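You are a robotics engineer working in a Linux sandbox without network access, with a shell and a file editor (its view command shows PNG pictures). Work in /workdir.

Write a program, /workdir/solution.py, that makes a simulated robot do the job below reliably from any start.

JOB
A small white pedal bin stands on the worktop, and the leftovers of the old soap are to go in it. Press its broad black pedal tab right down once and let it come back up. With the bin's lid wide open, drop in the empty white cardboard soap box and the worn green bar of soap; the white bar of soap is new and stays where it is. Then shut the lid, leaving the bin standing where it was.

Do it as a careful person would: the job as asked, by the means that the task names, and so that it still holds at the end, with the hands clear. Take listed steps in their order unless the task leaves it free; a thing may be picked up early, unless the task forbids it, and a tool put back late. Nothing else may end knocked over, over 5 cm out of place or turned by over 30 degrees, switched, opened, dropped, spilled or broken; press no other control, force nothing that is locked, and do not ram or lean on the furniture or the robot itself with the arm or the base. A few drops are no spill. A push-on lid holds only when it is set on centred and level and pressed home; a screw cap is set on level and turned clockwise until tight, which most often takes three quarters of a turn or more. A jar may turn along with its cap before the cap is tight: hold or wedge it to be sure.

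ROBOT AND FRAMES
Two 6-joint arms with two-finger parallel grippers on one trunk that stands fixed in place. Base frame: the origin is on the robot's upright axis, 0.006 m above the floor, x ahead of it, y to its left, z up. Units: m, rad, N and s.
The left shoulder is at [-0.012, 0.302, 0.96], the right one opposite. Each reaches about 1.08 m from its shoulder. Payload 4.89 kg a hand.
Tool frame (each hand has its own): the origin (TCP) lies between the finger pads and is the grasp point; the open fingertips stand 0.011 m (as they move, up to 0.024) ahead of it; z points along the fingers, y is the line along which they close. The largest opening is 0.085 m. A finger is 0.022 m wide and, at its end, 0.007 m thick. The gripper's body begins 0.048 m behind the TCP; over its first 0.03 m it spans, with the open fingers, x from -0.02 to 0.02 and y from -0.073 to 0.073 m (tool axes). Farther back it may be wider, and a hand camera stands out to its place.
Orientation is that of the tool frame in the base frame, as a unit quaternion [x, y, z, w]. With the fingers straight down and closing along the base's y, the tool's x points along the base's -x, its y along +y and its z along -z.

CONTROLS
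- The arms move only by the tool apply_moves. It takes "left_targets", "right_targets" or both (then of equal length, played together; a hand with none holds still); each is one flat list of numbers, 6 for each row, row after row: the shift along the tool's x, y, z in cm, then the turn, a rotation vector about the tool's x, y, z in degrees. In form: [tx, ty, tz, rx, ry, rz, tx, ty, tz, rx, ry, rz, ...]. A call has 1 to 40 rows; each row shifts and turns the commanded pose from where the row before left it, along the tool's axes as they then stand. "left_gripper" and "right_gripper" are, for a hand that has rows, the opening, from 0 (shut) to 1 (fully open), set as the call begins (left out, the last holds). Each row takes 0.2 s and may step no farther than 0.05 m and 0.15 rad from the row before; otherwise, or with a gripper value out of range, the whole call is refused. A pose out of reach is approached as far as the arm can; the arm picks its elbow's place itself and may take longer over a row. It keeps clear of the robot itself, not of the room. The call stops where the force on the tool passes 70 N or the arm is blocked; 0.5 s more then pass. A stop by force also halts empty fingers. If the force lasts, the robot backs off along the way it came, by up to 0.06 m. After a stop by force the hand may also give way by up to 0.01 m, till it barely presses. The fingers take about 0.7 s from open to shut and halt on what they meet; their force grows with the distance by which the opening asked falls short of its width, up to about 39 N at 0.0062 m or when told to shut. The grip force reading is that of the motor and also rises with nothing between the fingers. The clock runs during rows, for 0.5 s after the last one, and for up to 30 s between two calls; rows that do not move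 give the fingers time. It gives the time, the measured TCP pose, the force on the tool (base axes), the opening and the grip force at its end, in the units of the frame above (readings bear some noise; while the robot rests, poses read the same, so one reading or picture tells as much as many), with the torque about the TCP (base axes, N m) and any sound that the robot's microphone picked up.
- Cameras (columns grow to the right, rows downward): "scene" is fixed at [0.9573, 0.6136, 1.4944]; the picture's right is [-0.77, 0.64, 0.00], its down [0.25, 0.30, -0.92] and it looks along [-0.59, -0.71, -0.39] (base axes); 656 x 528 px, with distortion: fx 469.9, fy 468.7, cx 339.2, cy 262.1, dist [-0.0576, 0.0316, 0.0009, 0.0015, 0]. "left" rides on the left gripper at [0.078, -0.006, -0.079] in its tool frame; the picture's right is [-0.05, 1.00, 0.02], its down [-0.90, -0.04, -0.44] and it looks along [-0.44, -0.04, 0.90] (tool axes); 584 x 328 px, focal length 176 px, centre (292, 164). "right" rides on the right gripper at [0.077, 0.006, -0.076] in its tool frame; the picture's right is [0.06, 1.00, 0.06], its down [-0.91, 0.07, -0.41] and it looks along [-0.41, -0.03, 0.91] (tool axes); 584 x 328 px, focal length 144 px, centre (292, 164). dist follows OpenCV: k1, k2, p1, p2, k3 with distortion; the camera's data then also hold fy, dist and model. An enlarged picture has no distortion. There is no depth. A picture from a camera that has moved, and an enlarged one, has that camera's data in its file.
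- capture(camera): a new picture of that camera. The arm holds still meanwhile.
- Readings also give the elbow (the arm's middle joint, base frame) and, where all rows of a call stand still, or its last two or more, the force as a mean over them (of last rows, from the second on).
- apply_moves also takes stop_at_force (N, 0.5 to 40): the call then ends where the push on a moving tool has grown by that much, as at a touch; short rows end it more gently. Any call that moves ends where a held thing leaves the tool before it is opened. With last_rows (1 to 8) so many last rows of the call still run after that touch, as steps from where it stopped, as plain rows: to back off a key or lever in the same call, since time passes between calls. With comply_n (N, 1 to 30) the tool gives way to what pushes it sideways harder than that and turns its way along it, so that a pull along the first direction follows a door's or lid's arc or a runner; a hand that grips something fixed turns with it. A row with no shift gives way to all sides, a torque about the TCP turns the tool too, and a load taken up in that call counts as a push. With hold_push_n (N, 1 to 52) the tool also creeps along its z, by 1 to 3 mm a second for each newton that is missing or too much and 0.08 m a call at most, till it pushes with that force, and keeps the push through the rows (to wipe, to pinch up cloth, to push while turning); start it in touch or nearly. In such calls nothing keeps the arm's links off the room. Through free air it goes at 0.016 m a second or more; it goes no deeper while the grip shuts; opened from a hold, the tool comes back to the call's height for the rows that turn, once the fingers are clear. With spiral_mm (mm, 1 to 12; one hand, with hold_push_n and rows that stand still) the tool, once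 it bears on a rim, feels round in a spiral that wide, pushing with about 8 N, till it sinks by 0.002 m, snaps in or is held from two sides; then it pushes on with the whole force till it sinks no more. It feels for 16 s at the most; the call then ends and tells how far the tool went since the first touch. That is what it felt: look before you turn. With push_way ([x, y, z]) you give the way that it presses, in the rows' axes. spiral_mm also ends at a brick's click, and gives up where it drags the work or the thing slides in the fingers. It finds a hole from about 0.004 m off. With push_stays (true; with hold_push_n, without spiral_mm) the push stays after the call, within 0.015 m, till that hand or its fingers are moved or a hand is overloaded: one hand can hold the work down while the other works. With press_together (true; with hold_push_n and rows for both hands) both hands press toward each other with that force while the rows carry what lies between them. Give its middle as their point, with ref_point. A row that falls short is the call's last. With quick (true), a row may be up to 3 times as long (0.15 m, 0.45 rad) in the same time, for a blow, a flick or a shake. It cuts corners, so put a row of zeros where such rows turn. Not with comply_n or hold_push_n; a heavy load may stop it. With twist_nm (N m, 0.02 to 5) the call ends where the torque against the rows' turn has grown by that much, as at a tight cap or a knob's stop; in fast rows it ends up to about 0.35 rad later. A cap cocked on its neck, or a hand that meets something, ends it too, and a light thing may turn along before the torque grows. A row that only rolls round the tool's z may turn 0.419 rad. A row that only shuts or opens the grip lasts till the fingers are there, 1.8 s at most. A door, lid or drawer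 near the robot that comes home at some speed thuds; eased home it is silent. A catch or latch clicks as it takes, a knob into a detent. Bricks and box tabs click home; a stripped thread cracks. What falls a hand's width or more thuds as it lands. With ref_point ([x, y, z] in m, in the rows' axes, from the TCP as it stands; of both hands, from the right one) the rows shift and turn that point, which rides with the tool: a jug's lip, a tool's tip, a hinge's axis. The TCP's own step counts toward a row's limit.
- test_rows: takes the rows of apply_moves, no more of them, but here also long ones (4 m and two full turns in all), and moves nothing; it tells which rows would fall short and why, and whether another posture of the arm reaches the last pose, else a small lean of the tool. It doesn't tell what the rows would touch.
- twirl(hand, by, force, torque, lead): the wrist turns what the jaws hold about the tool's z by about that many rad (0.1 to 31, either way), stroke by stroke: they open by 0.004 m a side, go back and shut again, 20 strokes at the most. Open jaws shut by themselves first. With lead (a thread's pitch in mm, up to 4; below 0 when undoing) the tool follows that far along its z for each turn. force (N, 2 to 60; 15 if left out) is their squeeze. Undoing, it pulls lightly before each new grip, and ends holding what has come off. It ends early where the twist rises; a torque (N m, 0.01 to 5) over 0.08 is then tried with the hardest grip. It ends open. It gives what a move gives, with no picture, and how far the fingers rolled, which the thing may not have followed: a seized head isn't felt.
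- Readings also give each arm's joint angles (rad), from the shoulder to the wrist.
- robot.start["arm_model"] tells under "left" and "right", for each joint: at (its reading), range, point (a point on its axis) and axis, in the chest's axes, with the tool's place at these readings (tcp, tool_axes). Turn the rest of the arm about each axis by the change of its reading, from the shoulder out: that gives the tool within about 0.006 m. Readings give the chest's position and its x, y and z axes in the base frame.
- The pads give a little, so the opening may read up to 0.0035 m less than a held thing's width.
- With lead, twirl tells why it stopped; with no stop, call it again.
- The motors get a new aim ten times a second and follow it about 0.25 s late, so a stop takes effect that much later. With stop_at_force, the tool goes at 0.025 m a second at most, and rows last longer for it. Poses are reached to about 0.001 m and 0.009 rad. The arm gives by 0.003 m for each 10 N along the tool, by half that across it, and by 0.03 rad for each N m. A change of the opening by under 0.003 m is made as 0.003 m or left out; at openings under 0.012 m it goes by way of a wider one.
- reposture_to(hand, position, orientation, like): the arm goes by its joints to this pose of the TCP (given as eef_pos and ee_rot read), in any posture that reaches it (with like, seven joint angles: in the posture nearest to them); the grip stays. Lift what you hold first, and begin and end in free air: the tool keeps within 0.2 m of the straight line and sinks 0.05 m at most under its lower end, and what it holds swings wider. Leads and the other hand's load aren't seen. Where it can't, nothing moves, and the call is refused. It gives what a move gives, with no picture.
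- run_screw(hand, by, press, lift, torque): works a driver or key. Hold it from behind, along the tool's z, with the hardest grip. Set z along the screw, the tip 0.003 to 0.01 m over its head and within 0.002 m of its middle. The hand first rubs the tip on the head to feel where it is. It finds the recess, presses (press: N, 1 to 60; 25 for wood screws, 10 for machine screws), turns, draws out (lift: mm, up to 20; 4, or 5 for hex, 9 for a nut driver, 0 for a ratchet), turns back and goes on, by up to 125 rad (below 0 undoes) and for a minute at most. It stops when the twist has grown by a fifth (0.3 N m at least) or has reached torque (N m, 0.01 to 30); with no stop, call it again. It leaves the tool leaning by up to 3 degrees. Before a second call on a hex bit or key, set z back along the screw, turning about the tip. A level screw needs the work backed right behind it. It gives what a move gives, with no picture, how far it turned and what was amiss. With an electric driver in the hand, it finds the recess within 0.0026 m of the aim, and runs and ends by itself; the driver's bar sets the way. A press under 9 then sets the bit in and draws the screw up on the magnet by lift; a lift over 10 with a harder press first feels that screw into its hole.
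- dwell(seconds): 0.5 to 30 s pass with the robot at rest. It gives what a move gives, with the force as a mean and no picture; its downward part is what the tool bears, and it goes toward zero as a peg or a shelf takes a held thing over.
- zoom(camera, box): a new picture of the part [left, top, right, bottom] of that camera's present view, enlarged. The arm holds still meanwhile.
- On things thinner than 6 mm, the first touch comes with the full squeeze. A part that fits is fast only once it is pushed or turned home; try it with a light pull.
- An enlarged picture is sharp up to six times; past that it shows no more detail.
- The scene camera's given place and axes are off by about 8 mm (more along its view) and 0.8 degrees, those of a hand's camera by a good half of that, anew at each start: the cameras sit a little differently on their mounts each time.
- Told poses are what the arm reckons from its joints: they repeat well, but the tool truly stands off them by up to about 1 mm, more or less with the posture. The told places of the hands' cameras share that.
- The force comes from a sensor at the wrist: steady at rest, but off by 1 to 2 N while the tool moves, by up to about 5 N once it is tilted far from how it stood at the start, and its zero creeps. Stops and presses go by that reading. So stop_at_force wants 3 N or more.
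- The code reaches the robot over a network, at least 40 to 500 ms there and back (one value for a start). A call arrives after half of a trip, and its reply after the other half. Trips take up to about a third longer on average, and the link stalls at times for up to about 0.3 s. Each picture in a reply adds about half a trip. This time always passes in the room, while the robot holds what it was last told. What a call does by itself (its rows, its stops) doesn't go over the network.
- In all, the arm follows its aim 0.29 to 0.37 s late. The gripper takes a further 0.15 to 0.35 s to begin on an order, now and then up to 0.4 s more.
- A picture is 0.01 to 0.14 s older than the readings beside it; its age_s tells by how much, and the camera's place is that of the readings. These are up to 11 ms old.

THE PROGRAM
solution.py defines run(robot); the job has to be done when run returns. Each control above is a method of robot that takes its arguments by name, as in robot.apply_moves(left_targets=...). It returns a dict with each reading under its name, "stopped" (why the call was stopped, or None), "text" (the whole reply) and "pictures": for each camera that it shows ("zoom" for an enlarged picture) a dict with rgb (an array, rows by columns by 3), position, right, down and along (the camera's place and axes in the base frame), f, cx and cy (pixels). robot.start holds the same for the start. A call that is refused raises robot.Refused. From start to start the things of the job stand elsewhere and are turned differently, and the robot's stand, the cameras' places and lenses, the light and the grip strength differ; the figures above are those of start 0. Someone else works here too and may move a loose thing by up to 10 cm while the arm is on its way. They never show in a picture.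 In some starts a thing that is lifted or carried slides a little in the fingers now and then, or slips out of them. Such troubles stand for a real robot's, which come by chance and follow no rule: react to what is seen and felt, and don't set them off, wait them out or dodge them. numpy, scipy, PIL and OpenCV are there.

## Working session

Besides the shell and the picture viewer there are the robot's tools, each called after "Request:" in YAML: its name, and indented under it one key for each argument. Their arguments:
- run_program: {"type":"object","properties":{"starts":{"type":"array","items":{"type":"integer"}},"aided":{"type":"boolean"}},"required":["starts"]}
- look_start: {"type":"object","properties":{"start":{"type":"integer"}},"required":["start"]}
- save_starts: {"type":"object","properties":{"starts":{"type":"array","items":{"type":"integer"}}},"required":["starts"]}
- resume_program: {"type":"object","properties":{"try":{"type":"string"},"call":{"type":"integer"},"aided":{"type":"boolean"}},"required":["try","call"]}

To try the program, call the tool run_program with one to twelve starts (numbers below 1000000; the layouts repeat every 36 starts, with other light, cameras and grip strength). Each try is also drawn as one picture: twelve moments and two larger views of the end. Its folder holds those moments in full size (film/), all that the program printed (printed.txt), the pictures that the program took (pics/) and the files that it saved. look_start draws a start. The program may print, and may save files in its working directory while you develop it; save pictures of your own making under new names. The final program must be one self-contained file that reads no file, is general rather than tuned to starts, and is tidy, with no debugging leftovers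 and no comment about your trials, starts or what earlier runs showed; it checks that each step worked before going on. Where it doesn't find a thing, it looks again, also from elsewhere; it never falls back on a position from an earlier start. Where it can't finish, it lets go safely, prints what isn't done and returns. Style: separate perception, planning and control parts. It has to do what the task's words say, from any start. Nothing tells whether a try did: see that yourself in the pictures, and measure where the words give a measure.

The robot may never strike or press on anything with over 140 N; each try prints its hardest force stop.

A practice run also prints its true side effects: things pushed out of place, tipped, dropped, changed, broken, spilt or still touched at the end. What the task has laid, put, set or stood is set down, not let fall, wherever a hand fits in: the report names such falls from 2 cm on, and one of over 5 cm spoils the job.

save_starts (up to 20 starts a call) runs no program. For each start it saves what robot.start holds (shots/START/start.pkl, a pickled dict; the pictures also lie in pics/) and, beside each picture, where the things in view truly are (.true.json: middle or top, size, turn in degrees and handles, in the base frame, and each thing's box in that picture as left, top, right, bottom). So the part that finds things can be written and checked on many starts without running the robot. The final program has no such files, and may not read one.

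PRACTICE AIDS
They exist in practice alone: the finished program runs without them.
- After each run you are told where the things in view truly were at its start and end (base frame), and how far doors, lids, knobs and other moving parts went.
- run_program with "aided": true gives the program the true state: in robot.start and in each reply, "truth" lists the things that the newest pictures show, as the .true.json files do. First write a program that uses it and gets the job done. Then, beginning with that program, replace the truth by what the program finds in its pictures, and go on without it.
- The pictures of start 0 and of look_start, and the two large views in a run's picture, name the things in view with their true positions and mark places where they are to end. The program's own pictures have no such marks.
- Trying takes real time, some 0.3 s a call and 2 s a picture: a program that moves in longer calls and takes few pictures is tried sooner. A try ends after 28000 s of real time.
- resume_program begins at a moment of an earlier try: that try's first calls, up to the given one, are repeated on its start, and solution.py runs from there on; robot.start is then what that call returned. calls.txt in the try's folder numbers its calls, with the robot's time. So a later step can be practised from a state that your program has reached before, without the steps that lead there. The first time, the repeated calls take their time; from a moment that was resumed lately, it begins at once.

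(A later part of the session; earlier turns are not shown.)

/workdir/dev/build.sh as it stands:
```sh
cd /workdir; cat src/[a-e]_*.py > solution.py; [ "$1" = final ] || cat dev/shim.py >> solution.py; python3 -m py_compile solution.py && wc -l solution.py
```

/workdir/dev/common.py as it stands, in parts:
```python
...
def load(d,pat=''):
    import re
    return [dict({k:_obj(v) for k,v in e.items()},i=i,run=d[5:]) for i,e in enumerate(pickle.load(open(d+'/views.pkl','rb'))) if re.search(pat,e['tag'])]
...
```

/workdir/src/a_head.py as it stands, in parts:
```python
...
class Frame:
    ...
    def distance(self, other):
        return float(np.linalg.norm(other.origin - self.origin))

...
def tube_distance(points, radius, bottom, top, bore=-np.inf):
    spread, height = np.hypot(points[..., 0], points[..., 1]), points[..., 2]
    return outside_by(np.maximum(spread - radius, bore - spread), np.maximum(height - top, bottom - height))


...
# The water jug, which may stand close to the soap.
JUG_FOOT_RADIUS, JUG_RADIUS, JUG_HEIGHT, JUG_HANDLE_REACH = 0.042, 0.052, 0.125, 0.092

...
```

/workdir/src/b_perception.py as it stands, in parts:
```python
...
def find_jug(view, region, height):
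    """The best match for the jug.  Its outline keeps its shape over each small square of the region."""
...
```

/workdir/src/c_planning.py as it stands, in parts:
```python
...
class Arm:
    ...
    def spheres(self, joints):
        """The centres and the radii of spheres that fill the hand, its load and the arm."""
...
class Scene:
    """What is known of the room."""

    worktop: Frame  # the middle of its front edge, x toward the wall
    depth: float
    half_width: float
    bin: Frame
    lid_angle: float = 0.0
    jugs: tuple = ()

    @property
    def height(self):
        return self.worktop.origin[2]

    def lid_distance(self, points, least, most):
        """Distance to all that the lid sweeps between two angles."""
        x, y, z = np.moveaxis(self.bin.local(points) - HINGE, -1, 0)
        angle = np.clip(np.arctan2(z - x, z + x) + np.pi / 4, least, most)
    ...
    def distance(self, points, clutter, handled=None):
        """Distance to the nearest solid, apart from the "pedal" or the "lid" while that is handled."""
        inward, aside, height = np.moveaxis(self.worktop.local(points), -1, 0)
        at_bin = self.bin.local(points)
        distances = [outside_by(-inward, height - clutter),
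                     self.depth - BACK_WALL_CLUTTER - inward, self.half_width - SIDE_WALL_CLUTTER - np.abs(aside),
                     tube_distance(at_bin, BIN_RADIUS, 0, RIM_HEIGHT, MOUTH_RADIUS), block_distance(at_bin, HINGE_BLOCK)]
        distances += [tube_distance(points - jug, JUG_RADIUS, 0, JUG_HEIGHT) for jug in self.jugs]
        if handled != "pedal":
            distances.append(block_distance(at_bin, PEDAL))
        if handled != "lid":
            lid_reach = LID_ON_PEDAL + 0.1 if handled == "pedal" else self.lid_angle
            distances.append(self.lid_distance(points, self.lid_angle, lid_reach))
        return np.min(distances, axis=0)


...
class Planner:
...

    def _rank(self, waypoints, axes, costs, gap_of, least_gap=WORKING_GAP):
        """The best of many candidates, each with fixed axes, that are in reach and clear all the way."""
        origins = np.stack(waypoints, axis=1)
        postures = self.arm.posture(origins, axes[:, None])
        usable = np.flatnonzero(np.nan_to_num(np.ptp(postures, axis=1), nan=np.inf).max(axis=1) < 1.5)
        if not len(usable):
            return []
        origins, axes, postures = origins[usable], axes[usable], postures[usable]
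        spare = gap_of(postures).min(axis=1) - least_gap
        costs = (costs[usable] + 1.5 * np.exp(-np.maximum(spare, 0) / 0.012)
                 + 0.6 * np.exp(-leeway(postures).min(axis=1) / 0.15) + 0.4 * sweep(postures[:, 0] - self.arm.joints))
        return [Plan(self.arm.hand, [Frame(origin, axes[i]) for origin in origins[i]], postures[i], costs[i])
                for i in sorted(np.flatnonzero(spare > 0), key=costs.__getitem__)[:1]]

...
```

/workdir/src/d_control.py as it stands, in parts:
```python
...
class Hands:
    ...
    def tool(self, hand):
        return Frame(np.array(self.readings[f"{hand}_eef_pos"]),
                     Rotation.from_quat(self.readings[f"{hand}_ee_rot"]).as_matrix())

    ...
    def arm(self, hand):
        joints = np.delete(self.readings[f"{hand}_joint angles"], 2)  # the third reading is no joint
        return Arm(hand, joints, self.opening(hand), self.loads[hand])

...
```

```bash
cd /workdir && cat src/d_control.py src/e_job.py
```

```text
# =============================================================================
# Control
# =============================================================================

# How far a hand goes in one row of 0.2 s; it turns by up to TURN_PER_METRE times that.
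BRISK, STEADY, GENTLE, CREEPING = 0.04, 0.025, 0.005, 0.001
TURN_PER_METRE = 3.2
ROWS_PER_CALL = 40
TOUCH_FORCE = 5.0
NO_LOAD = np.zeros((0, 4))


def rows_along(pose_at, pace):
    """Rows for apply_moves along a way, given as origins and axes for shares from 0 to 1."""

    def rows(count):
        origins, axes = pose_at(np.linspace(0, 1, count + 1)[:, None])
        shifts = np.einsum("ni,nij->nj", np.diff(origins, axis=0), axes[:-1])
        return shifts, Rotation.from_matrix(np.swapaxes(axes[:-1], 1, 2) @ axes[1:]).as_rotvec()

    longest_shift, longest_turn = (np.linalg.norm(part, axis=1).max() for part in rows(30))
    shifts, turns = rows(1 + int(30 * max(longest_shift / pace, longest_turn / TURN_PER_METRE / max(pace, 0.02))))
    return np.hstack([shifts * 100, turns / DEGREE])


def straight_rows(start, end, pace):
    spin = Rotation.from_matrix(start.axes.T @ end.axes).as_rotvec()
    return rows_along(lambda shares: (start.origin + shares * (end.origin - start.origin),
                                      start.axes @ Rotation.from_rotvec(shares * spin).as_matrix()), pace)


class Hands:
    """The robot's arms, grippers and hand cameras, addressed in the base frame.

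    The methods that move return why they were stopped, or None.
    """

    def __init__(self, robot):
        self.robot = robot
        self.readings = robot.start
        self.loads = dict.fromkeys(HANDS, NO_LOAD)
        self.first_views = {hand: View(robot.start["pictures"][hand]) for hand in HANDS}
        self.first_tools = {hand: self.tool(hand) for hand in HANDS}
        self.camera_shifts = dict.fromkeys(HANDS, np.zeros(3))

    def tool(self, hand):
        return Frame(np.array(self.readings[f"{hand}_eef_pos"]),
                     Rotation.from_quat(self.readings[f"{hand}_ee_rot"]).as_matrix())

    def opening(self, hand):
        return float(np.clip(self.readings[f"{hand}_width"], 0, FULL_OPENING))

    def grips(self, hand):
        return self.readings[f"{hand}_finger_force"] > 2.0 and self.opening(hand) > 0.01

    def arm(self, hand):
        joints = np.delete(self.readings[f"{hand}_joint angles"], 2)  # the third reading is no joint
        return Arm(hand, joints, self.opening(hand), self.loads[hand])

    def _play(self, hand, rows, **options):
        for batch in np.array_split(rows, -(-len(rows) // ROWS_PER_CALL)):
            self.readings = self.robot.apply_moves(**{f"{hand}_targets": batch.ravel().tolist()}, **options)
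            if self.readings["stopped"]:
                break
        return self.readings["stopped"]

    def move(self, hand, poses, pace=STEADY, **options):
        """Go through the poses in straight lines."""
        legs = itertools.pairwise([self.tool(hand), *poses])
        return self._play(hand, np.vstack([straight_rows(*leg, pace) for leg in legs]), **options)

    def feel(self, hand, poses):
        """Go through the poses slowly, and stop at a touch."""
        return self.move(hand, poses, GENTLE, stop_at_force=TOUCH_FORCE)

    def shift(self, hand, by, pace=STEADY, **options):
        return self.move(hand, [self.tool(hand).shifted(by)], pace, **options)

    def travel(self, hand, postures):
        """Go through the postures by even joint motions, pausing at each so that no corner is cut."""
        arm, pace = self.arm(hand), STEADY if len(self.loads[hand]) else BRISK
        rows = []
        for start, end in itertools.pairwise(postures):
            rows += [rows_along(lambda shares: arm.pose(start + shares * (end - start)), pace), np.zeros((1, 6))]
        return self._play(hand, np.vstack(rows))

    def set_opening(self, hand, opening):
        if abs(opening - self.opening(hand)) > 0.002:
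            self._play(hand, np.zeros((6, 6)), **{f"{hand}_gripper": float(opening / FULL_OPENING)})

    def release(self, hand):
        self.set_opening(hand, loose_opening(self.opening(hand)))
        self.loads[hand] = NO_LOAD

    def wait(self, seconds):
        self.readings = self.robot.dwell(seconds=seconds)

    def view(self, hand, points=None, mask_arms=True):
        """A new picture from a hand's camera, enlarged to take in just these points if any are given."""
        tool, first = self.tool(hand), self.first_views[hand]
        low, high = np.zeros(2), first.size
        if points is not None:
            pixels = first.project(self.first_tools[hand].world(tool.local(points)))
            low = np.clip(pixels.min(axis=0), 0, first.size - 60)
            high = np.clip(pixels.max(axis=0), low + 60, first.size)
        picture = self.robot.zoom(camera=hand, box=[int(edge) for edge in (*low, *high)])["pictures"]["zoom"]
        view = View(picture, tool.axes @ self.camera_shifts[hand])
        for arm in map(self.arm, HANDS if mask_arms else ()):
            view.mask_spheres(*arm.spheres(arm.joints))
        return view

    def calibrate_camera(self, hand):
        tool = self.tool(hand)
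        fingers = tool.world(grid((-0.02, 0.025), (-0.06, 0.06), (-0.02, 0.02)))
        shift = measure_camera_shift(self.view(hand, fingers, mask_arms=False), tool, self.opening(hand))
        if shift.score > 0.33:
            self.camera_shifts[hand] = self.camera_shifts[hand] + shift.frame.origin


# =============================================================================
# The job
# =============================================================================

SURVEY_PLACES = ((0.48, 0.33, 1.34), (0.58, 0.24, 1.38), (0.40, 0.20, 1.36))  # of the left hand
WORKTOP_HEIGHTS = np.arange(0.79, 0.90, 0.015)
LEAST_BIN_SCORE, LEAST_FAR_SCORE, LEAST_NEAR_SCORE = 0.25, 0.3, 0.45


class DeadEnd(Setback):
    """A setback after which another try would be in vain."""


def persist(step, tries):
    """Do a step, beginning it anew after a setback."""
    for _ in range(tries - 1):
        try:
            return step()
        except DeadEnd:
            raise
        except Setback as setback:
            print(f"Trying again, as {setback}.")
    return step()


def expect(condition, complaint):
    if not condition:
        raise Setback(complaint)


def nearer_hand(place):
    return "left" if place[1] > 0 else "right"


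class Job:
    def __init__(self, robot):
        self.hands = Hands(robot)
        self.scene = None
        self.last_seen = {}

    # ---- Getting about ----

    def planner(self, hand):
        return Planner(self.scene, self.hands.arm(hand), self.hands.arm(OTHER[hand]))

    def go_to(self, plan):
        """Travel to the first pose of a plan."""
        if sweep(plan.postures[0] - self.hands.arm(plan.hand).joints) > 0.003:
            stopped = self.hands.travel(plan.hand, self.planner(plan.hand).route(plan.postures[0]))
            expect(not stopped, f"the {plan.hand} arm was stopped ({stopped})")

    def look_from(self, hand, target, distance, side=UP, freedom=20):
        self.go_to(cheapest(self.planner(hand).look(target, distance, side, freedom), "look"))

    def stand_by(self, hand):
        """Draw a hand back to its own side, with the bin in view."""
        self.look_from(hand, self.scene.bin.world(0.2 * UP), 0.62, np.array([-0.2, SIDE[hand], 0.8]), 14)

    # ---- Looking ----

    def survey(self):
        """Find the bin, the worktop and what lies on it."""
        for place in SURVEY_PLACES:
            for hand in HANDS:
                self.hands.set_opening(hand, FULL_OPENING)
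                pose = Frame(np.multiply(place, [1, SIDE[hand], 1]), turn(UP, np.pi) @ FINGERS_DOWN)
                expect(not self.hands.move(hand, [pose], BRISK), f"the {hand} arm is blocked")
                self.hands.calibrate_camera(hand)
            wide = [self.hands.view(hand) for hand in HANDS]
            rough = find_bin(wide, WORKTOP_HEIGHTS, 0.0).frame
            close = [self.hands.view(hand, rough.world(bin_bounds(0.0))) for hand in HANDS]
            found = refine_bin(close, rough, 0.0, free_height=True)
            if found.score >= LEAST_BIN_SCORE:
                break
        else:
            raise Setback("the bin is nowhere to be seen")
        self.scene = Scene(*find_worktop(wide, found.frame.origin[2]), found.frame)
        spots = {hand: self.scene.worktop.world([0.24, 0.36 * SIDE[hand], 0]) for hand in HANDS}
        tiles = [self.view_worktop(hand, spot, (0.27, 0.36)) for hand, spot in spots.items()]
        for item in (BOX, SOAP):
            found = best_of((item.find(*tile, self.scene.height) for tile in tiles), LEAST_FAR_SCORE)
            self.last_seen[item] = found and found.frame

    def view_worktop(self, hand, spot, reach):
        """A view of the worktop round a spot, with the bin masked, and the x and y ranges of that region."""
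        region = np.column_stack([spot[:2] - reach, spot[:2] + reach])
        view = self.hands.view(hand, grid(*region, [self.scene.height]))
        mask_bin(view, self.scene.bin, self.scene.lid_angle)
        return view, region

    def bin_has_moved(self, hand):
        """Check the bin's place in a hand's present view, and take note of a new one."""
        known, lid_angle = self.scene.bin, self.scene.lid_angle

        def fit(frame):
            return refine_bin([self.hands.view(hand, frame.world(bin_bounds(lid_angle)))], frame, lid_angle)

        found = fit(known)
        if found.score < LEAST_BIN_SCORE or found.frame.distance(known) > 0.012:
            found = best_of([found, fit(find_bin([self.hands.view(hand)], [self.scene.height], lid_angle).frame)])
        moved = found.score >= LEAST_BIN_SCORE and (found.frame.distance(known) > 0.012 or found.frame.angle(known) > 0.12)
        if moved:
            self.scene = replace(self.scene, bin=found.frame)
        return moved

    def face_lid(self, hand):
        """Go where the lid is seen about edge-on, so that its angle shows well."""
        homeward = unit((SHOULDER * self.hands.arm(hand).mirror - self.scene.bin.origin) * [1, 1, 0])
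        hinge_axis = self.scene.bin.axes[:, 1]
        side = np.copysign(1, hinge_axis @ homeward) * hinge_axis + 0.5 * homeward + UP
        self.look_from(hand, self.scene.bin.world(0.22 * UP), 0.52, side, 24)

    def lid_angle(self, hand):
        angle = measure_lid(self.hands.view(hand, self.scene.bin.world(bin_bounds(LID_WIDE_OPEN))), self.scene.bin)
        expect(angle is not None, "the lid can't be made out")
        self.scene = replace(self.scene, lid_angle=max(angle, 0.0))
        return angle

    def search(self, item, near, reach=np.inf, sides=(UP,)):
        """Look over the worktop piece by piece for an item, beginning near a place."""
        spots = self.scene.worktop.world(grid((0.13, 0.38), (-0.54, -0.27, 0.0, 0.27, 0.54), [0]))
        distances = np.hypot(*(spots - near)[:, :2].T)
        for side, spot in itertools.product(sides, spots[np.argsort(distances)][np.sort(distances) < reach]):
            hand = nearer_hand(spot)
            self.stand_by(OTHER[hand])
            self.hands.set_opening(hand, FULL_OPENING)
            for plan in self.planner(hand).look(spot, 0.46, side):
                self.go_to(plan)
                found = item.find(*self.view_worktop(hand, spot, 0.23), self.scene.height)
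                if found and found.score >= LEAST_NEAR_SCORE:
                    return found.frame
        return None

    def seen_in_bin(self, hand, item):
        floor = self.scene.bin.world(0.04 * UP)
        for plan in self.planner(hand).look(floor, 0.4, UP, 8):
            self.go_to(plan)
        view = self.hands.view(hand, floor + circle(MOUTH_RADIUS, 0))
        return area_in_bin(view, item.mask(view), self.scene.bin) >= item.least_area

    # ---- Opening ----

    def reach_for_pedal(self):
        """Bring one hand just over the pedal, with the other watching the lid."""
        press = plan_opening(self.planner(hand) for hand in HANDS)
        presser, helper = press.hand, OTHER[press.hand]
        self.stand_by(helper)
        self.hands.set_opening(presser, 0.0)
        self.go_to(press)
        self.face_lid(helper)
        hover, over = press.poses[:2]
        if self.bin_has_moved(helper) or self.hands.feel(presser, [over]) or self.bin_has_moved(helper):
            self.hands.move(presser, [hover])
            raise Setback("the pedal isn't free where it was seen")
        return press

    def press_to_stop(self, press):
        """Press the pedal until it gives no more, which also tells the worktop's exact height."""
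        hand, bottom = press.hand, press.poses[-1]
        self.hands.move(hand, [bottom.shifted(0.007 * UP)], CREEPING, stop_at_force=40)
        for _ in range(14):
            before = self.hands.tool(hand).origin[2]
            self.hands.shift(hand, -0.0016 * UP, CREEPING)
            height = self.hands.tool(hand).origin[2]
            error = (height - bottom.origin[2]) * UP
            if before - height < 0.0007 and error[2] < 0.009:
                self.scene = replace(self.scene, worktop=self.scene.worktop.shifted(error), bin=self.scene.bin.shifted(error))
                return
            if error[2] < -0.009:
                break
        raise Setback("the pedal's stop wasn't felt")

    def open_lid(self):
        """Press the pedal once, take the raised lid over, let the pedal up and swing the lid back till it stays."""
        press = persist(self.reach_for_pedal, 4)
        presser, helper = press.hand, OTHER[press.hand]
        try:
            self.press_to_stop(press)
            raised = self.lid_angle(helper)
            expect(raised > LID_ON_PEDAL - 15 * DEGREE, "the pedal didn't raise the lid")
            self.hands.set_opening(helper, 0.0)
            swing = cheapest(self.planner(helper).swing(raising_angles(raised)), "take the lid over")
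            self.go_to(swing)
            clear, off, holding, halfway, catching, *pushes = swing.poses
            expect(not self.hands.feel(helper, [off, holding]), "something is in the way of the lid")
        finally:
            self.hands.move(presser, press.poses[1:2], GENTLE)
            self.hands.move(presser, press.poses[:1])
        self.face_lid(presser)
        for push in pushes:
            self.hands.feel(helper, [halfway] * (push is pushes[0]) + [catching, push])
            self.hands.wait(1.0)
            self.hands.move(helper, [catching], GENTLE)
            self.hands.wait(3.0)
            if self.lid_angle(presser) > LID_STAYS:
                break
        self.hands.move(helper, [off, clear])
        expect(self.scene.lid_angle > LID_STAYS, "the lid doesn't stay open")

    # ---- Throwing away ----

    def hover_over(self, item):
        """Bring a hand over the item, following it if it has been moved; the plan to grasp it."""
        frame, near = self.last_seen[item], self.scene.bin.origin
        for _ in range(6):
            frame = frame or self.search(item, near, sides=(UP, UP - 0.7 * AHEAD))
            if not frame:
                raise DeadEnd(f"{item.name} is nowhere to be seen")
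            near, hand = frame.origin, nearer_hand(frame.origin - self.scene.bin.origin)
            self.stand_by(OTHER[hand])
            grasp = cheapest(self.planner(hand).grasp(item, frame), f"grasp {item.name}")
            self.hands.set_opening(hand, loose_opening(2 * grip_of(item, frame)[1][1]))
            self.go_to(grasp)
            found = best_of([item.find(*self.view_worktop(hand, near, 0.11), self.scene.height)], LEAST_NEAR_SCORE)
            frame = self.last_seen[item] = found and found.frame
            if frame:
                grasp = cheapest(self.planner(hand).grasp(item, frame), f"grasp {item.name}")
                if sweep(grasp.postures[0] - self.hands.arm(hand).joints) < 0.03:
                    return grasp
        raise Setback(f"{item.name} can't be made out from close by")

    def pick_up(self, item):
        grasp = self.hover_over(item)
        hand, frame = grasp.hand, self.last_seen[item]
        hover, halfway, held = grasp.poses
        width = 2 * grip_of(item, frame)[1][1]
        self.hands.move(hand, [hover])
        self.hands.feel(hand, [halfway, held])
        if self.hands.tool(hand).distance(held) < 0.005:
            self.hands.set_opening(hand, width - item.squeeze)
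        if not (self.hands.grips(hand) and self.hands.opening(hand) < width + 0.005):
            self.hands.release(hand)
            self.hands.move(hand, [hover])
            raise Setback(f"the fingers didn't close on {item.name}")
        self.hands.loads[hand] = load_spheres(item, self.hands.tool(hand).relative(frame))
        return grasp

    def drop_in(self, hand):
        """Carry the load over the bin's mouth and let it go there; False if it has slipped out."""
        if not self.hands.grips(hand):
            return False
        drop = cheapest(self.planner(hand).drop(), "reach over the bin")
        self.go_to(drop)
        expect(not self.bin_has_moved(OTHER[hand]), "the bin has been moved")
        self.hands.feel(hand, drop.poses[1:])
        self.hands.release(hand)
        self.hands.move(hand, drop.poses[:1])
        return True

    def let_go(self, grasp):
        """Open the hand; what it still holds is first set down where it was taken."""
        holding = self.hands.grips(grasp.hand)
        if holding:
            self.go_to(grasp)
            self.hands.feel(grasp.hand, grasp.poses[1:])
        self.hands.release(grasp.hand)
        if self.hands.tool(grasp.hand).origin[2] < grasp.poses[0].origin[2] - 0.01:
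            self.hands.move(grasp.hand, grasp.poses[:1])

    def throw_away(self, item):
        grasp = self.pick_up(item)
        hand = grasp.hand
        try:
            self.hands.move(hand, grasp.poses[:1])
            dropped_in = persist(lambda: self.drop_in(hand), 4)
        finally:
            if len(self.hands.loads[hand]):
                self.let_go(grasp)
        parted = self.hands.tool(hand).origin
        if np.hypot(*self.scene.bin.local(parted)[:2]) < 0.17 and self.seen_in_bin(hand, item):
            return
        self.last_seen[item] = self.search(item, parted, 0.35)
        expect(dropped_in and not self.last_seen[item], f"{item.name} didn't land in the bin")

    # ---- Shutting ----

    def shut_lid(self):
        """Tip the lid forward past its balance, from where it sinks shut on its damper."""
        for hand in HANDS:
            self.stand_by(hand)
        angles = np.linspace(self.scene.lid_angle, LID_ON_PEDAL, 4)
        swing = cheapest([plan for hand in HANDS for plan in self.planner(hand).swing(angles)], "reach behind the lid")
        self.hands.set_opening(swing.hand, 0.0)
        self.go_to(swing)
        expect(not self.bin_has_moved(OTHER[swing.hand]), "the bin has been moved")
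        self.hands.feel(swing.hand, swing.poses[1:])
        self.hands.move(swing.hand, swing.poses[-2::-1])
        self.hands.wait(2.0)
        self.face_lid(swing.hand)
        expect(self.lid_angle(swing.hand) < 3 * DEGREE, "the lid didn't shut")


def run(robot):
    job = Job(robot)
    steps = [("find the bin", job.survey, 1),
             ("press the pedal and open the lid wide", job.open_lid, 1),
             ("drop the soap box in", functools.partial(job.throw_away, BOX), 5),
             ("drop the green soap in", functools.partial(job.throw_away, SOAP), 5),
             ("shut the lid", job.shut_lid, 3)]
    for index, (_, step, tries) in enumerate(steps):
        try:
            persist(step, tries)
        except (Setback, robot.Refused) as trouble:
            print(f"Stopping, as {trouble}. Not done: {', '.join(name for name, *_ in steps[index:])}.")
            return
    print("The soap box and the green soap are in the bin, and its lid is shut.")
```

```bash
cd /workdir && cat dev/shim.py dev/common.py dev/v.py dev/t5.py; ls; ls runs 2>/dev/null | tail -30
```

```text
# ---- DEV SHIM ----
import pickle, sys, time, copy
_T={};_LOG=[];_J=[None];_F=open('trace.txt','w')
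def _p(*a):print(*a,file=_F,flush=True)
def _truth(r):
    for t in r.get('truth') or []:
        n=t['name']
        if n=='bar of soap' and t.get('size',[0])[0]>0.083:n='white soap'
        _T[n]=t
def _stack():
    f=sys._getframe(2);o=[]
    while f and f.f_code.co_name not in('persist','run'):
        if f.f_code.co_name[0] not in '_<':o.append(f.f_code.co_name)
        f=f.f_back
    return '<'.join(o[:3])
class _R:
    def __init__(s,r):s._r=r;s.start=r.start;s.Refused=r.Refused;_truth(r.start)
    def __getattr__(s,n):
        def f(**k):
            r=getattr(s._r,n)(**k);_truth(r)
            if n=='apply_moves':
                h='left' if 'left_targets' in k else 'right'
                _p('%.1f'%r['time_s'],h[0],_stack(),len(k[h+'_targets'])//6,r[h+'_eef_pos'],'F',r[h+'_contact_force'],'w',r[h+'_width'],r[h+'_finger_force'],r['stopped'] or '',r.get('heard') or '')
            return r
        return f
_view=Hands.view
def view(self,hand,*a,**k):
    v=_view(self,hand,*a,**k);_LOG.append(dict(view=v,tag=_stack(),hand=hand,truth=copy.deepcopy(_T),scene=_J[0].scene,tool=self.tool(hand),opening=self.opening(hand)));return v
Hands.view=view
_init=Job.__init__
def _i(self,robot):_J[0]=self;_init(self,robot)
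Job.__init__=_i
_ml=measure_lid
def measure_lid(v,f):
    a=_ml(v,f);_p('   LID',a and round(a/DEGREE,1),'true',_T.get('pedal bin lid',{}).get('now'),'pedal',_T.get('pedal',{}).get('now'),'binerr',_T.get('pedal bin') and np.round((f.origin-[*_T['pedal bin']['centre'][:2],_T['pedal bin']['foot_top_z'][0]])*1000,1));return a
_ab=area_in_bin
def area_in_bin(*a):
    r=_ab(*a);_p('   AREA',round(r*1e4,1));return r
_run=run
def _plain(o):
    if isinstance(o,(View,Scene,Frame)):return {'cls':type(o).__name__,**{k:(v.astype('u1') if k=='usable' else _plain(v)) for k,v in vars(o).items() if k in('rgb','eye','axes','focal','centre','usable') or not isinstance(o,View)}}
    return o
def run(robot):
    try:_run(_R(robot))
    finally:
        pickle.dump([{k:_plain(v) for k,v in e.items()} for e in _LOG],open('views.pkl','wb'));print('cpu',round(time.process_time()),'pics',len(_LOG))
import pickle,glob,sys,time,os
sys.path.insert(0,'/workdir/dev');from mont import mont
for _f in sorted(glob.glob('/workdir/src/[a-e]_*.py')):exec(compile(open(_f).read(),_f,'exec'))
def tool_of(p,h):
    S=p['state'];return Frame(np.array(S[h+'_eef_pos']),Rotation.from_quat(S[h+'_ee_rot']).as_matrix())
def true_bin(T):
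    t=T['pedal bin'];return Frame.level([*t['centre'][:2],t['foot_top_z'][0]],(t['yaw']-90)*DEGREE)
def yaw(f):return np.degrees(np.arctan2(f.axes[1,0],f.axes[0,0]))
def err(f,t,m=360):return np.round(np.r_[(f.origin-t.origin)*1000,(yaw(f)-yaw(t)+m/2)%m-m/2],1).tolist()
def draw(v,*outs):
    im=(255*(v.rgb/255.)**0.7).astype('u1')
    for o in outs:
        for a in v.project(o.ends):cv2.line(im,*[tuple(np.round(np.clip(x,-1e4,1e4)*16).astype(int).tolist()) for x in (a[0]*.7+a[1]*.3,a[0]*.3+a[1]*.7)],(255,0,0),1,cv2.LINE_AA,4)
    return im
def draw_sup(v,o,blur=1.3,step=STRONG_EDGE,k=1):
    im=(255*(v.rgb/255.)**0.6).astype('u1');im=cv2.resize(im,None,fx=k,fy=k,interpolation=cv2.INTER_CUBIC)
    S=v.support(o.ends,o.signed,blur,step)
    for a,s in zip((v.project(o.ends)+.5)*k-.5,S):
        c=(0,255,0) if s>0.45 else (255,255,0) if s>0.15 else (0,128,255) if s>-0.15 else (255,0,0)
        cv2.line(im,*[tuple(np.round(np.clip(x,-1e4,1e4)*16).astype(int).tolist()) for x in (a[0]*.8+a[1]*.2,a[0]*.2+a[1]*.8)],c,1,cv2.LINE_AA,4)
    return im
def _obj(o):
    if isinstance(o,dict) and 'cls' in o:
        d={k:_obj(v) for k,v in o.items() if k!='cls'}
        if o['cls']=='View':
            v=View(dict(rgb=d['rgb'],position=d['eye'],right=d['axes'][:,0],down=d['axes'][:,1],along=d['axes'][:,2],f=d['focal'],cx=d['centre'][0]+.5,cy=d['centre'][1]+.5));v.usable=d['usable'].astype('f4');return v
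        d.setdefault('half_width',0.78);C=globals()[o['cls']];return C(**{k:v for k,v in d.items() if k in C.__dataclass_fields__})
    return o
def load(d,pat=''):
    import re
    return [dict({k:_obj(v) for k,v in e.items()},i=i,run=d[5:]) for i,e in enumerate(pickle.load(open(d+'/views.pkl','rb'))) if re.search(pat,e['tag'])]
def true_box(T):
    t=T['empty soap box'];f=Frame.level(t['centre'],t['yaw']*DEGREE);return f.shifted(f.axes@[-0.016,0,-0.007])
def old_views(tags):
    "views of the early survey runs with masks"
    for f in sorted(glob.glob('runs/007_*/log.pkl'))+sorted(glob.glob('runs/005_*/log.pkl')):
        P={p['tag']:p for p in pickle.load(open(f,'rb'))};T=P['start']['truth'];tb=true_bin(T)
        for tag in tags:
            if tag not in P:continue
            p=P[tag];h=p['cam'];sh=0
            if 'fingers_'+h in P:
                q=P['fingers_'+h];tool=tool_of(q,h);sh=tool.axes@measure_camera_shift(View(q),tool,q['state'][h+'_width']).frame.origin
            v=View(p,sh);R=turn(UP,np.pi)@FINGERS_DOWN;S=hand_spheres(.085);v.mask_spheres(v.eye+(S[:,:3]-CAMERA_PLACE)@R.T,S[:,3]+.002);mask_bin(v,tb,0)
            yield dict(view=v,truth=T,run=f[5:-8],tag=tag,z=tb.origin[2],all=p['truth'],i=0)
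# v.py pattern cols scale slice rundirs
from common import *
E=[e for d in sys.argv[5:] for e in eval('load(d,sys.argv[1])[%s]'%sys.argv[4])]
def im(v):
    a=draw(v);a[(v.usable==0)&(cv2.dilate(v.usable,np.ones((3,3)))>0)]=(255,0,255);return a
mont([im(e['view']) for e in E],'dev/m1.png',int(sys.argv[2]),float(sys.argv[3]),['%s %d %s'%(e['run'],e['i'],e['tag'][:30]) for e in E])
# offline planning test over many bin poses
from common import *
rng=np.random.default_rng(int(sys.argv[1]))
def arm_at(h,p):
    a=Arm(h,np.zeros(6),0.085,NO_LOAD);return replace(a,joints=a.posture(np.multiply(p,[1,SIDE[h],1]),turn(UP,np.pi)@FINGERS_DOWN))
a=Arm('left',np.array([0.546,0.103,0.826,0.929,1.571,0.546]),0,NO_LOAD);o,R=a.pose(a.joints);print(o,R.round(2).tolist(),a.posture(o,R))
class H:
    def __init__(s):s.a={h:arm_at(h,SURVEY_PLACES[0]) for h in HANDS};s.log=[]
    def arm(s,h):return s.a[h]
    def travel(s,h,P):s.log.append('%d:%.1f'%(len(P)-2,sweep(np.diff(P,axis=0)).sum()));s.set(h,joints=P[-1])
    def set(s,h,**k):s.a[h]=replace(s.a[h],**k)
def tilt(p):return int(np.degrees(np.arccos(min(1,-p.poses[0].axes[2,2])))+.5)
for k in range(int(sys.argv[2])):
    fx=rng.uniform(.32,.42);x=min(.70,fx+rng.uniform(.11,.33));y=rng.uniform(-.17,.12);yw=rng.uniform(-180,180);z=.84
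    j=Job.__new__(Job);j.hands=h=H();j.scene=Scene(Frame.level([fx,-0.07,z],0),.75,.78,Frame.level([x,y,z],yw*DEGREE));t=time.time();out='%.2f %.2f %4d '%(x,y,yw)
    try:
        p=plan_opening(j.planner(q) for q in HANDS);P,Q=p.hand,OTHER[p.hand];out+='press %s %d c%.1f '%(P[0],tilt(p),p.cost)
        j.stand_by(Q);h.set(P,opening=0);j.go_to(p);j.face_lid(Q);h.set(P,joints=p.postures[-1]);j.scene=replace(j.scene,lid_angle=LID_ON_PEDAL);h.set(Q,opening=0)
        s=cheapest(j.planner(Q).swing(raising_angles(LID_ON_PEDAL)),'swing');out+='swing %d c%.1f '%(tilt(s),s.cost);j.go_to(s);h.set(Q,joints=s.postures[2]);h.set(P,joints=p.postures[0]);j.face_lid(P);h.set(Q,joints=s.postures[0]);j.scene=replace(j.scene,lid_angle=LID_WIDE_OPEN)
        for it,hd in((BOX,'left'),(SOAP,'right')):
            while 1:
                f=Frame.level([fx+rng.uniform(.04,.25),SIDE[hd]*rng.uniform(.09,.52),z+it.half[2]],rng.uniform(0,6.3))
                if f.distance(j.scene.bin)>.18 and np.linalg.norm(j.scene.bin.local(f.origin)-[.12,0,0])>.11:break
            j.stand_by(OTHER[hd]);g=cheapest(j.planner(hd).grasp(it,f),'grasp');h.set(hd,opening=.08);j.go_to(g);h.set(hd,load=load_spheres(it,g.poses[-1].relative(f)),opening=2*it.half[1])
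            d=cheapest(j.planner(hd).drop(),'drop');j.go_to(d);out+='grasp %d c%.1f drop %d h%.3f '%(tilt(g),g.cost,tilt(d),d.poses[1].origin[2]-z-RIM_HEIGHT);h.set(hd,load=NO_LOAD,opening=.08)
            j.look_from(hd,j.scene.bin.world(0.04*UP),0.4,UP,8)
        for q in HANDS:j.stand_by(q)
        s=cheapest([pl for q in HANDS for pl in j.planner(q).swing(np.linspace(LID_WIDE_OPEN,LID_ON_PEDAL,4))],'shut');out+='shut %s %d c%.1f '%(s.hand[0],tilt(s),s.cost);h.set(s.hand,opening=0);j.go_to(s);j.face_lid(s.hand)
    except Setback as e:out+='FAIL '+str(e)
    print(out,'t%.0f'%(time.time()-t),' '.join('%d=%s'%(i,l) for i,l in enumerate(h.log) if l[0]=='2' or float(l[2:])>1.5),flush=True)
__pycache__
dev
pics
runs
shots
solution.py
src
start0
002_start0
003_start7
004_start7
005_start1
005_start13
005_start14
005_start2
005_start4
005_start5
005_start7
005_start9
006_start7
007_start14
007_start39
007_start4
007_start46
007_start55
007_start7
008_start7
009_start1
009_start13
009_start4
```

```bash
cd /workdir && for d in 003_start7 004_start7 006_start7; do echo == $d; ls runs/$d; head -c 2500 runs/$d/printed.txt; done; python3 -c "
import json;T=json.load(open('shots/0/pics/'+[f for f in __import__('os').listdir('shots/0/pics') if 'scene.true' in f][0]));print(json.dumps(T)[:3500])"
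```

```text
== 003_start7
calls.txt
film
film.png
log.pkl
pics
printed.txt
solution.py
move left t 5.4 [0.4726, 0.0137, 0.993] err [-0.0003  0.      0.    ] F [0.1, -0.5, -0.3] w 0.0 32.3 stop None q [0.384, 0.152, 0.0, 1.871, 2.103, 1.197, -1.344] [] None
move left t 8.1 [0.4662, -0.0236, 0.9119] err [-0.0002 -0.0004 -0.0004] F [1.0, -0.2, 0.1] w 0.0 32.5 stop None q [0.454, 0.3, 0.0, 1.93, 2.339, 1.206, -1.271] [] None
move left t 9.5 [0.4659, -0.0227, 0.91] err [-0.0005  0.0005 -0.0003] F [-0.1, -0.3, -0.1] w 0.0 32.0 stop None q [0.449, 0.302, 0.0, 1.939, 2.353, 1.194, -1.274] [] None
   pedal -0.0 lid -0.0 bin [0.443, -0.158, 0.946] 0 0]]
move left t 11.9 [0.4672, -0.0239, 0.9084] err [ 0.0008 -0.0007  0.0001] F [0.2, 0.1, 1.0] w 0.0 32.5 stop None q [0.454, 0.309, 0.0, 1.929, 2.344, 1.204, -1.279] [] None
   pedal -0.0 lid -0.0 bin [0.443, -0.158, 0.946] 0 0]]
move left t 14.2 [0.466, -0.023, 0.9064] err [-0.0004  0.0002  0.0001] F [0.3, -0.6, 0.3] w 0.0 32.1 stop None q [0.454, 0.309, 0.0, 1.937, 2.354, 1.204, -1.271] [] None
   pedal -0.0 lid -0.0 bin [0.443, -0.158, 0.946] 0 0]]
move left t 16.6 [0.4665, -0.0225, 0.9039] err [ 0.0001  0.0007 -0.0004] F [1.3, -0.1, -0.2] w 0.0 31.0 stop None q [0.45, 0.311, 0.0, 1.946, 2.374, 1.203, -1.272] [] None
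   pedal 0.0 lid -0.0 bin [0.443, -0.158, 0.946] 0 0]]
   pedal 0.0 lid -0.0 bin [0.443, -0.158, 0.946] 0 0]]
move left t 19.3 [0.4667, -0.0227, 0.9038] err [0.0003 0.0005 0.0015] F [1.6, 1.8, 5.2] w 0.0 30.9 stop None q [0.45, 0.314, 0.0, 1.939, 2.36, 1.199, -1.274] [] None
   pedal 0.0 lid -0.0 bin [0.443, -0.158, 0.946] 0 001, 1.0]]
move left t 21.6 [0.4667, -0.0227, 0.9037] err [0.0003 0.0005 0.0034] F [-1.2, 4.3, 12.4] w 0.0 30.7 stop None q [0.45, 0.314, 0.0, 1.937, 2.36, 1.201, -1.272] [] None
   pedal 0.0 lid 0.0 bin [0.443, -0.158, 0.946] 0 02, 0.0001, 1.0]]
move left t 24.0 [0.4668, -0.0228, 0.8992] err [0.0004 0.0004 0.0009] F [-0.9, 7.1, 14.6] w 0.0 31.1 stop None q [0.452, 0.321, 0.0, 1.943, 2.372, 1.204, -1.271] [] None
   pedal 1.4 lid 15.0 bin [0.443, -0.158, 0.946] 0 02, 0.0002, 1.0]]
move left t 26.3 [0.4666, -0.0228, 0.8963] err [0.0002 0.0004 0.    ] F [-0.3, 7.0, 13.5] w 0.0 30.4 stop None q [0.452, 0.326, 0.0, 1.946, 2.379, 1.204, -1.271] [] None
   pedal 2.2 lid 23.3 bin [0.443, -0.158, 0.946] 0 02, 0.0002, 1.0]]
   pedal 2.2 lid 23.4 bin [0.443, -0.158, 0.946] 0 02, 0.0002, 1.0]]
move left t 29.0 [0.4666, -0.023, 0.8948] err [0.0002 0.0002 0.0005] F [-1.2, 6.9, 13.3] w 0.0 30.9 stop None q [0.454, 0.326, 0.0, 1.95, 2.391, 1.208, -1.278] [] None
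   pedal 2.7 lid 28.5== 004_start7
calls.txt
film
film.png
log.pkl
pics
printed.txt
solution.py
move left t 5.4 [0.4701, 0.0003, 0.9983] err [-0.0003  0.0008  0.0005] F [0.0, -0.7, 0.1] w 0.0 32.3 stop None q [0.459, 0.18, 0.0, 1.792, 2.046, 1.319, -1.276] [] None
move left t 7.4 [0.466, -0.0256, 0.9127] err [ 0.0001  0.0004 -0.0005] F [-0.5, 0.1, 0.6] w 0.0 31.9 stop None q [0.506, 0.314, 0.0, 1.871, 2.271, 1.323, -1.229] [] None
move left t 9.7 [0.4667, -0.0254, 0.8878] err [0.0008 0.0006 0.0056] F [-1.0, 3.0, 12.4] w 0.0 31.1 stop None q [0.506, 0.353, 0.0, 1.897, 2.337, 1.326, -1.229] [] None
   t 9.7 pedal 4.4 lid 45.9 bin [0.443, -0.158, 0.946] 0 click
   t 10.9 pedal 4.8 lid 50.6 bin [0.443, -0.158, 0.946] 0 None
   t 12.1 pedal 4.8 lid 50.7 bin [0.443, -0.158, 0.946] 0 None
move left t 13.3 [0.4653, -0.0265, 0.9091] err [-0.0006 -0.0005 -0.0041] F [0.4, -0.5, -0.5] w 0.0 32.3 stop None q [0.508, 0.319, 0.0, 1.874, 2.281, 1.325, -1.227] [] None
   t 13.3 pedal -0.0 lid 23.3 bin [0.443, -0.158, 0.946] 0 None
   t 14.5 pedal -0.0 lid -0.0 bin [0.443, -0.158, 0.946] 0 thud
   t 15.7 pedal -0.0 lid -0.0 bin [0.443, -0.158, 0.946] 0 None
   t 17.0 pedal -0.0 lid -0.0 bin [0.443, -0.158, 0.946] 0 None
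   t 18.2 pedal -0.0 lid -0.0 bin [0.443, -0.158, 0.946] 0 None
   t 19.4 pedal -0.0 lid -0.0 bin [0.443, -0.158, 0.946] 0 None
move left t 20.9 [0.466, -0.0259, 0.8886] err [0.0001 0.0001 0.0064] F [-2.9, 0.5, 13.6] w 0.0 31.0 stop None q [0.506, 0.349, 0.0, 1.902, 2.344, 1.325, -1.22] [] None
   t 20.9 pedal 4.1 lid 43.4 bin [0.443, -0.158, 0.946] 0 click
   t 22.2 pedal 4.8 lid 50.8 bin [0.443, -0.158, 0.946] 0 None
   t 23.4 pedal 4.9 lid 51.1 bin [0.443, -0.158, 0.946] 0 None
move left t 24.5 [0.466, -0.0257, 0.9087] err [ 0.0001  0.0003 -0.0045] F [0.5, -0.3, -1.0] w 0.0 31.9 stop None q [0.506, 0.321, 0.0, 1.873, 2.278, 1.325, -1.232] [] None
   t 24.5 pedal -0.0 lid 24.9 bin [0.443, -0.158, 0.946] 0 None
   t 25.8 pedal -0.0 lid -0.0 bin [0.443, -0.158, 0.946] 0 thud
   t 27.0 pedal -0.0 lid -0.0 bin [0.443, -0.158, 0.946] 0 None
   t 28.2 pedal -0.0 lid -0.0 bin [0.443, -0.158, 0.946] 0 None
   t 29.4 pedal -0.0 lid -0.0 bin [0.443, -0.158, 0.946] 0 None
   t 30.7 pedal -0.0 lid -0.0 bin [0.443, -0.158, 0.946] 0 None
move left t 32.0 [0.4661, -0.0258, 0.8887] err [0.0002 0.0002 0.0065] F [-2.9, 0.5, 14.5] w 0.0 31.2 stop None q [0.506, 0.349, 0.0, 1.902, 2.342, 1.323, -1.232] [] None
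   t 32.0 pedal 4.1 lid 43.0 bin [0.443, -0.158, 0.946] 0 click
   t 33.2 pedal 5.0 lid 52.2 bin [0.443, -0.158, 0.946] 0 None
   t 34.5 pedal 5.0 lid 52.4 bin [0== 006_start7
calls.txt
film
film.png
log.pkl
pics
printed.txt
solution.py
move right t 2.0 [0.4491, -0.118, 1.3937] err [-0.0008  0.0006 -0.0003] F [-0.7, 0.0, 0.6] w 0.0 31.4 stop None q [0.384, 0.187, 0.0, 0.667, 0.853, 1.571, 0.386] [] None
move left t 8.5 [0.4698, -0.0019, 0.998] err [-0.0003  0.0005  0.0002] F [-0.1, 0.6, 0.7] w 0.0 31.2 stop None q [0.463, 0.182, 0.0, 1.791, 2.049, 1.319, -1.272] [] None
move left t 10.5 [0.4652, -0.0287, 0.9162] err [-0.0004 -0.0008  0.    ] F [0.2, -0.3, -0.1] w 0.0 31.1 stop None q [0.511, 0.312, 0.0, 1.864, 2.264, 1.325, -1.223] [] None
move left t 13.2 [0.4659, -0.0277, 0.9035] err [0.0003 0.0002 0.0123] F [0.5, -0.4, 0.6] w 0.0 31.2 stop stopped in row 10 (left hand): the force on the tool changed by as much as was asked; the commanded pose now lies on the row's line, as far along as the tool got q [0.508, 0.33, 0.0, 1.88, 2.297, 1.323, -1.225] [] None
   t 13.2 pedal 0.0 lid -0.0 bin [0.443, -0.158, 0.946] 0 None
time_s: 13.2
left_eef_pos: [0.4659, -0.0277, 0.9035]
left_ee_rot: [0.759, 0.637, -0.1, 0.084]
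left_contact_force: [0.5, -0.4, 0.6]
left_moment: [0.04, 0.08, -0.02]
left_width: 0.0
left_finger_force: 3
[0.4659, -0.0276, 0.9035] [0.5, -0.2, -0.1]
[0.4658, -0.0276, 0.9034] [-0.2, 0.5, 4.1]
   t 15.9 pedal 0.0 lid -0.0 bin [0.443, -0.158, 0.946] 0 None
[0.4658, -0.0276, 0.9033] [-2.0, 1.0, 11.0]
   t 17.5 pedal 0.0 lid -0.0 bin [0.443, -0.158, 0.946] 0 None
[0.4658, -0.0275, 0.9026] [-2.6, 1.5, 13.8]
   t 19.0 pedal 0.2 lid 2.3 bin [0.443, -0.158, 0.946] 0 None
[0.4658, -0.0273, 0.8997] [-3.0, 2.6, 13.6]
   t 20.5 pedal 1.0 lid 10.9 bin [0.443, -0.158, 0.946] 0 None
[0.4659, -0.0273, 0.8969] [-3.4, 2.2, 14.3]
   t 22.0 pedal 1.8 lid 19.1 bin [0.443, -0.158, 0.946] 0 None
[0.4659, -0.0274, 0.8943] [-2.5, 4.4, 13.0]
   t 23.5 pedal 2.6 lid 26.9 bin [0.443, -0.158, 0.946] 0 None
[0.4658, -0.0275, 0.8912] [-1.4, 3.2, 11.4]
   t 25.1 pedal 3.5 lid 36.5 bin [0.443, -0.158, 0.946] 0 None
[0.4661, -0.0276, 0.8882] [-1.4, 2.8, 10.3]
   t 26.6 pedal 4.2 lid 44.5 bin [0.443, -0.158, 0.946] 0 click
[0.4659, -0.0277, 0.8852] [-0.8, 2.8, 9.5]
   t 28.1 pedal 5.1 lid 53.9 bin [0.443, -0.158, 0.946] 0 None
[0.4659, -0.0279, 0.8821] [-2.7, -0.4, 7.6]
   t 29.6 pedal 6.0 lid 63.4 bin [0.443, -0.158, 0.946] 0 None
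[0.4657, -0.028, 0.8806] [-2.6, 0.7, 10.4]
   t 31.1 pedal 6.5 lid 68.2 bin [0.443, -0.158, 0.946] 0 None
[0.4657, -0.028, 0.8805] [-3.7, 1.6, 15.9]
   t 32.7 pedal 6.5 lid 68.2 bin [0.443, -0.158, 0.946] 0 None
move right t 36.0 [0.4495, -0.1185, 1.2681] err [-0.0004  0.0001  0.0001] F{"time_s": 0.0, "things": [{"name": "pedal", "centre": [0.592, -0.039, 0.873], "handles": [[0.594, -0.037, 0.878]], "moves": "turns", "axis": [-0.58, 0.82, 0.0], "pivot": [0.441, -0.146, 0.87], "now": -0.0, "shut_open": [0.0, 6.0], "box": [248, 405, 298, 431]}, {"name": "pedal bin lid", "centre": [0.495, -0.107, 1.077], "handles": [[0.581, -0.046, 1.065]], "moves": "turns", "axis": [0.58, -0.82, 0.0], "pivot": [0.416, -0.163, 1.063], "now": -0.0, "shut_open": [0.0, 94.0], "box": [242, 278, 337, 333]}, {"name": "empty soap box", "centre": [0.535, 0.19, 0.858], "size": [0.121, 0.062, 0.047], "yaw": -95.0, "tilt": 0, "foot_top_z": [0.834, 0.881], "box": [340, 441, 413, 524]}, {"name": "pedal bin", "centre": [0.494, -0.108, 0.947], "size": [0.19, 0.19, 0.225], "yaw": 125.0, "tilt": 0, "foot_top_z": [0.834, 1.059], "box": [243, 308, 338, 425]}, {"name": "bar of soap", "centre": [0.575, -0.415, 0.845], "size": [0.079, 0.051, 0.022], "yaw": 65.0, "tilt": 0, "foot_top_z": [0.834, 0.856], "box": [190, 337, 211, 359]}]}
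```

```bash
cd /workdir && python3 - <<'E'
import re
def sub(f,a,b,n=1):
    s=open(f).read();assert s.count(a)>=1,(f,a);open(f,'w').write(s.replace(a,b))
sub('src/a_head.py',"JUG_FOOT_RADIUS, JUG_RADIUS, JUG_HEIGHT, JUG_HANDLE_REACH = 0.042, 0.052, 0.125, 0.092","JUG_FOOT_RADIUS, JUG_RADIUS, JUG_HEIGHT, JUG_HANDLE = 0.042, 0.052, 0.125, 0.04")
f='src/c_planning.py'
sub(f,"""        distances += [tube_distance(points - jug, JUG_RADIUS, 0, JUG_HEIGHT) for jug in self.jugs]
""","")
sub(f,"    jugs: tuple = ()\n","    jugs: tuple = ()  # places where a jug seems to stand\n")
sub(f,'''    def _rank(self''','''    def crowding(self, joints):
        """0 well clear of the jugs, and 1 at a touch; in between their handles may be in the way."""
        centres, radii = self.arm.spheres(joints)
        gaps = [(tube_distance(centres - jug, JUG_RADIUS, 0, JUG_HEIGHT) - radii).min(axis=(1, 2))
                for jug in self.scene.jugs]
        return sum(np.clip(1 - gap / JUG_HANDLE, 0, 1.5) ** 2 for gap in gaps)

    def _rank(self''')
sub(f,"""costs = (costs[usable] + 1.5 * np.exp(-np.maximum(spare, 0) / 0.012)
""","""costs = (costs[usable] + 1.5 * np.exp(-np.maximum(spare, 0) / 0.012) + 2 * self.crowding(postures)
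""")
f='src/e_job.py'
sub(f,"item.find(*tile, self.scene.height) for","item.find(*tile, self.scene.height, False) for")
sub(f,"""            self.last_seen[item] = found and found.frame

    def view""","""            self.last_seen[item] = found and found.frame
        jugs = [find_jug(*tile, self.scene.height).frame for tile in tiles]
        self.scene = replace(self.scene, jugs=tuple(jug.origin for jug in jugs if all(
            jug.distance(frame) > 0.09 for frame in self.last_seen.values() if frame)))

    def view""")
sub(f,"0.23), self.scene.height)","0.23), self.scene.height, item in self.fallen)")
sub(f,"0.11), self.scene.height)]","0.11), self.scene.height, item in self.fallen)]")
sub(f,"        self.last_seen = {}\n","        self.last_seen = {}\n        self.fallen = set()\n")
sub(f,"        parted = self.hands.tool(hand).origin\n","        parted = self.hands.tool(hand).origin\n        self.fallen.add(item)\n")
E
bash dev/build.sh
```

```text
1559 solution.py
```

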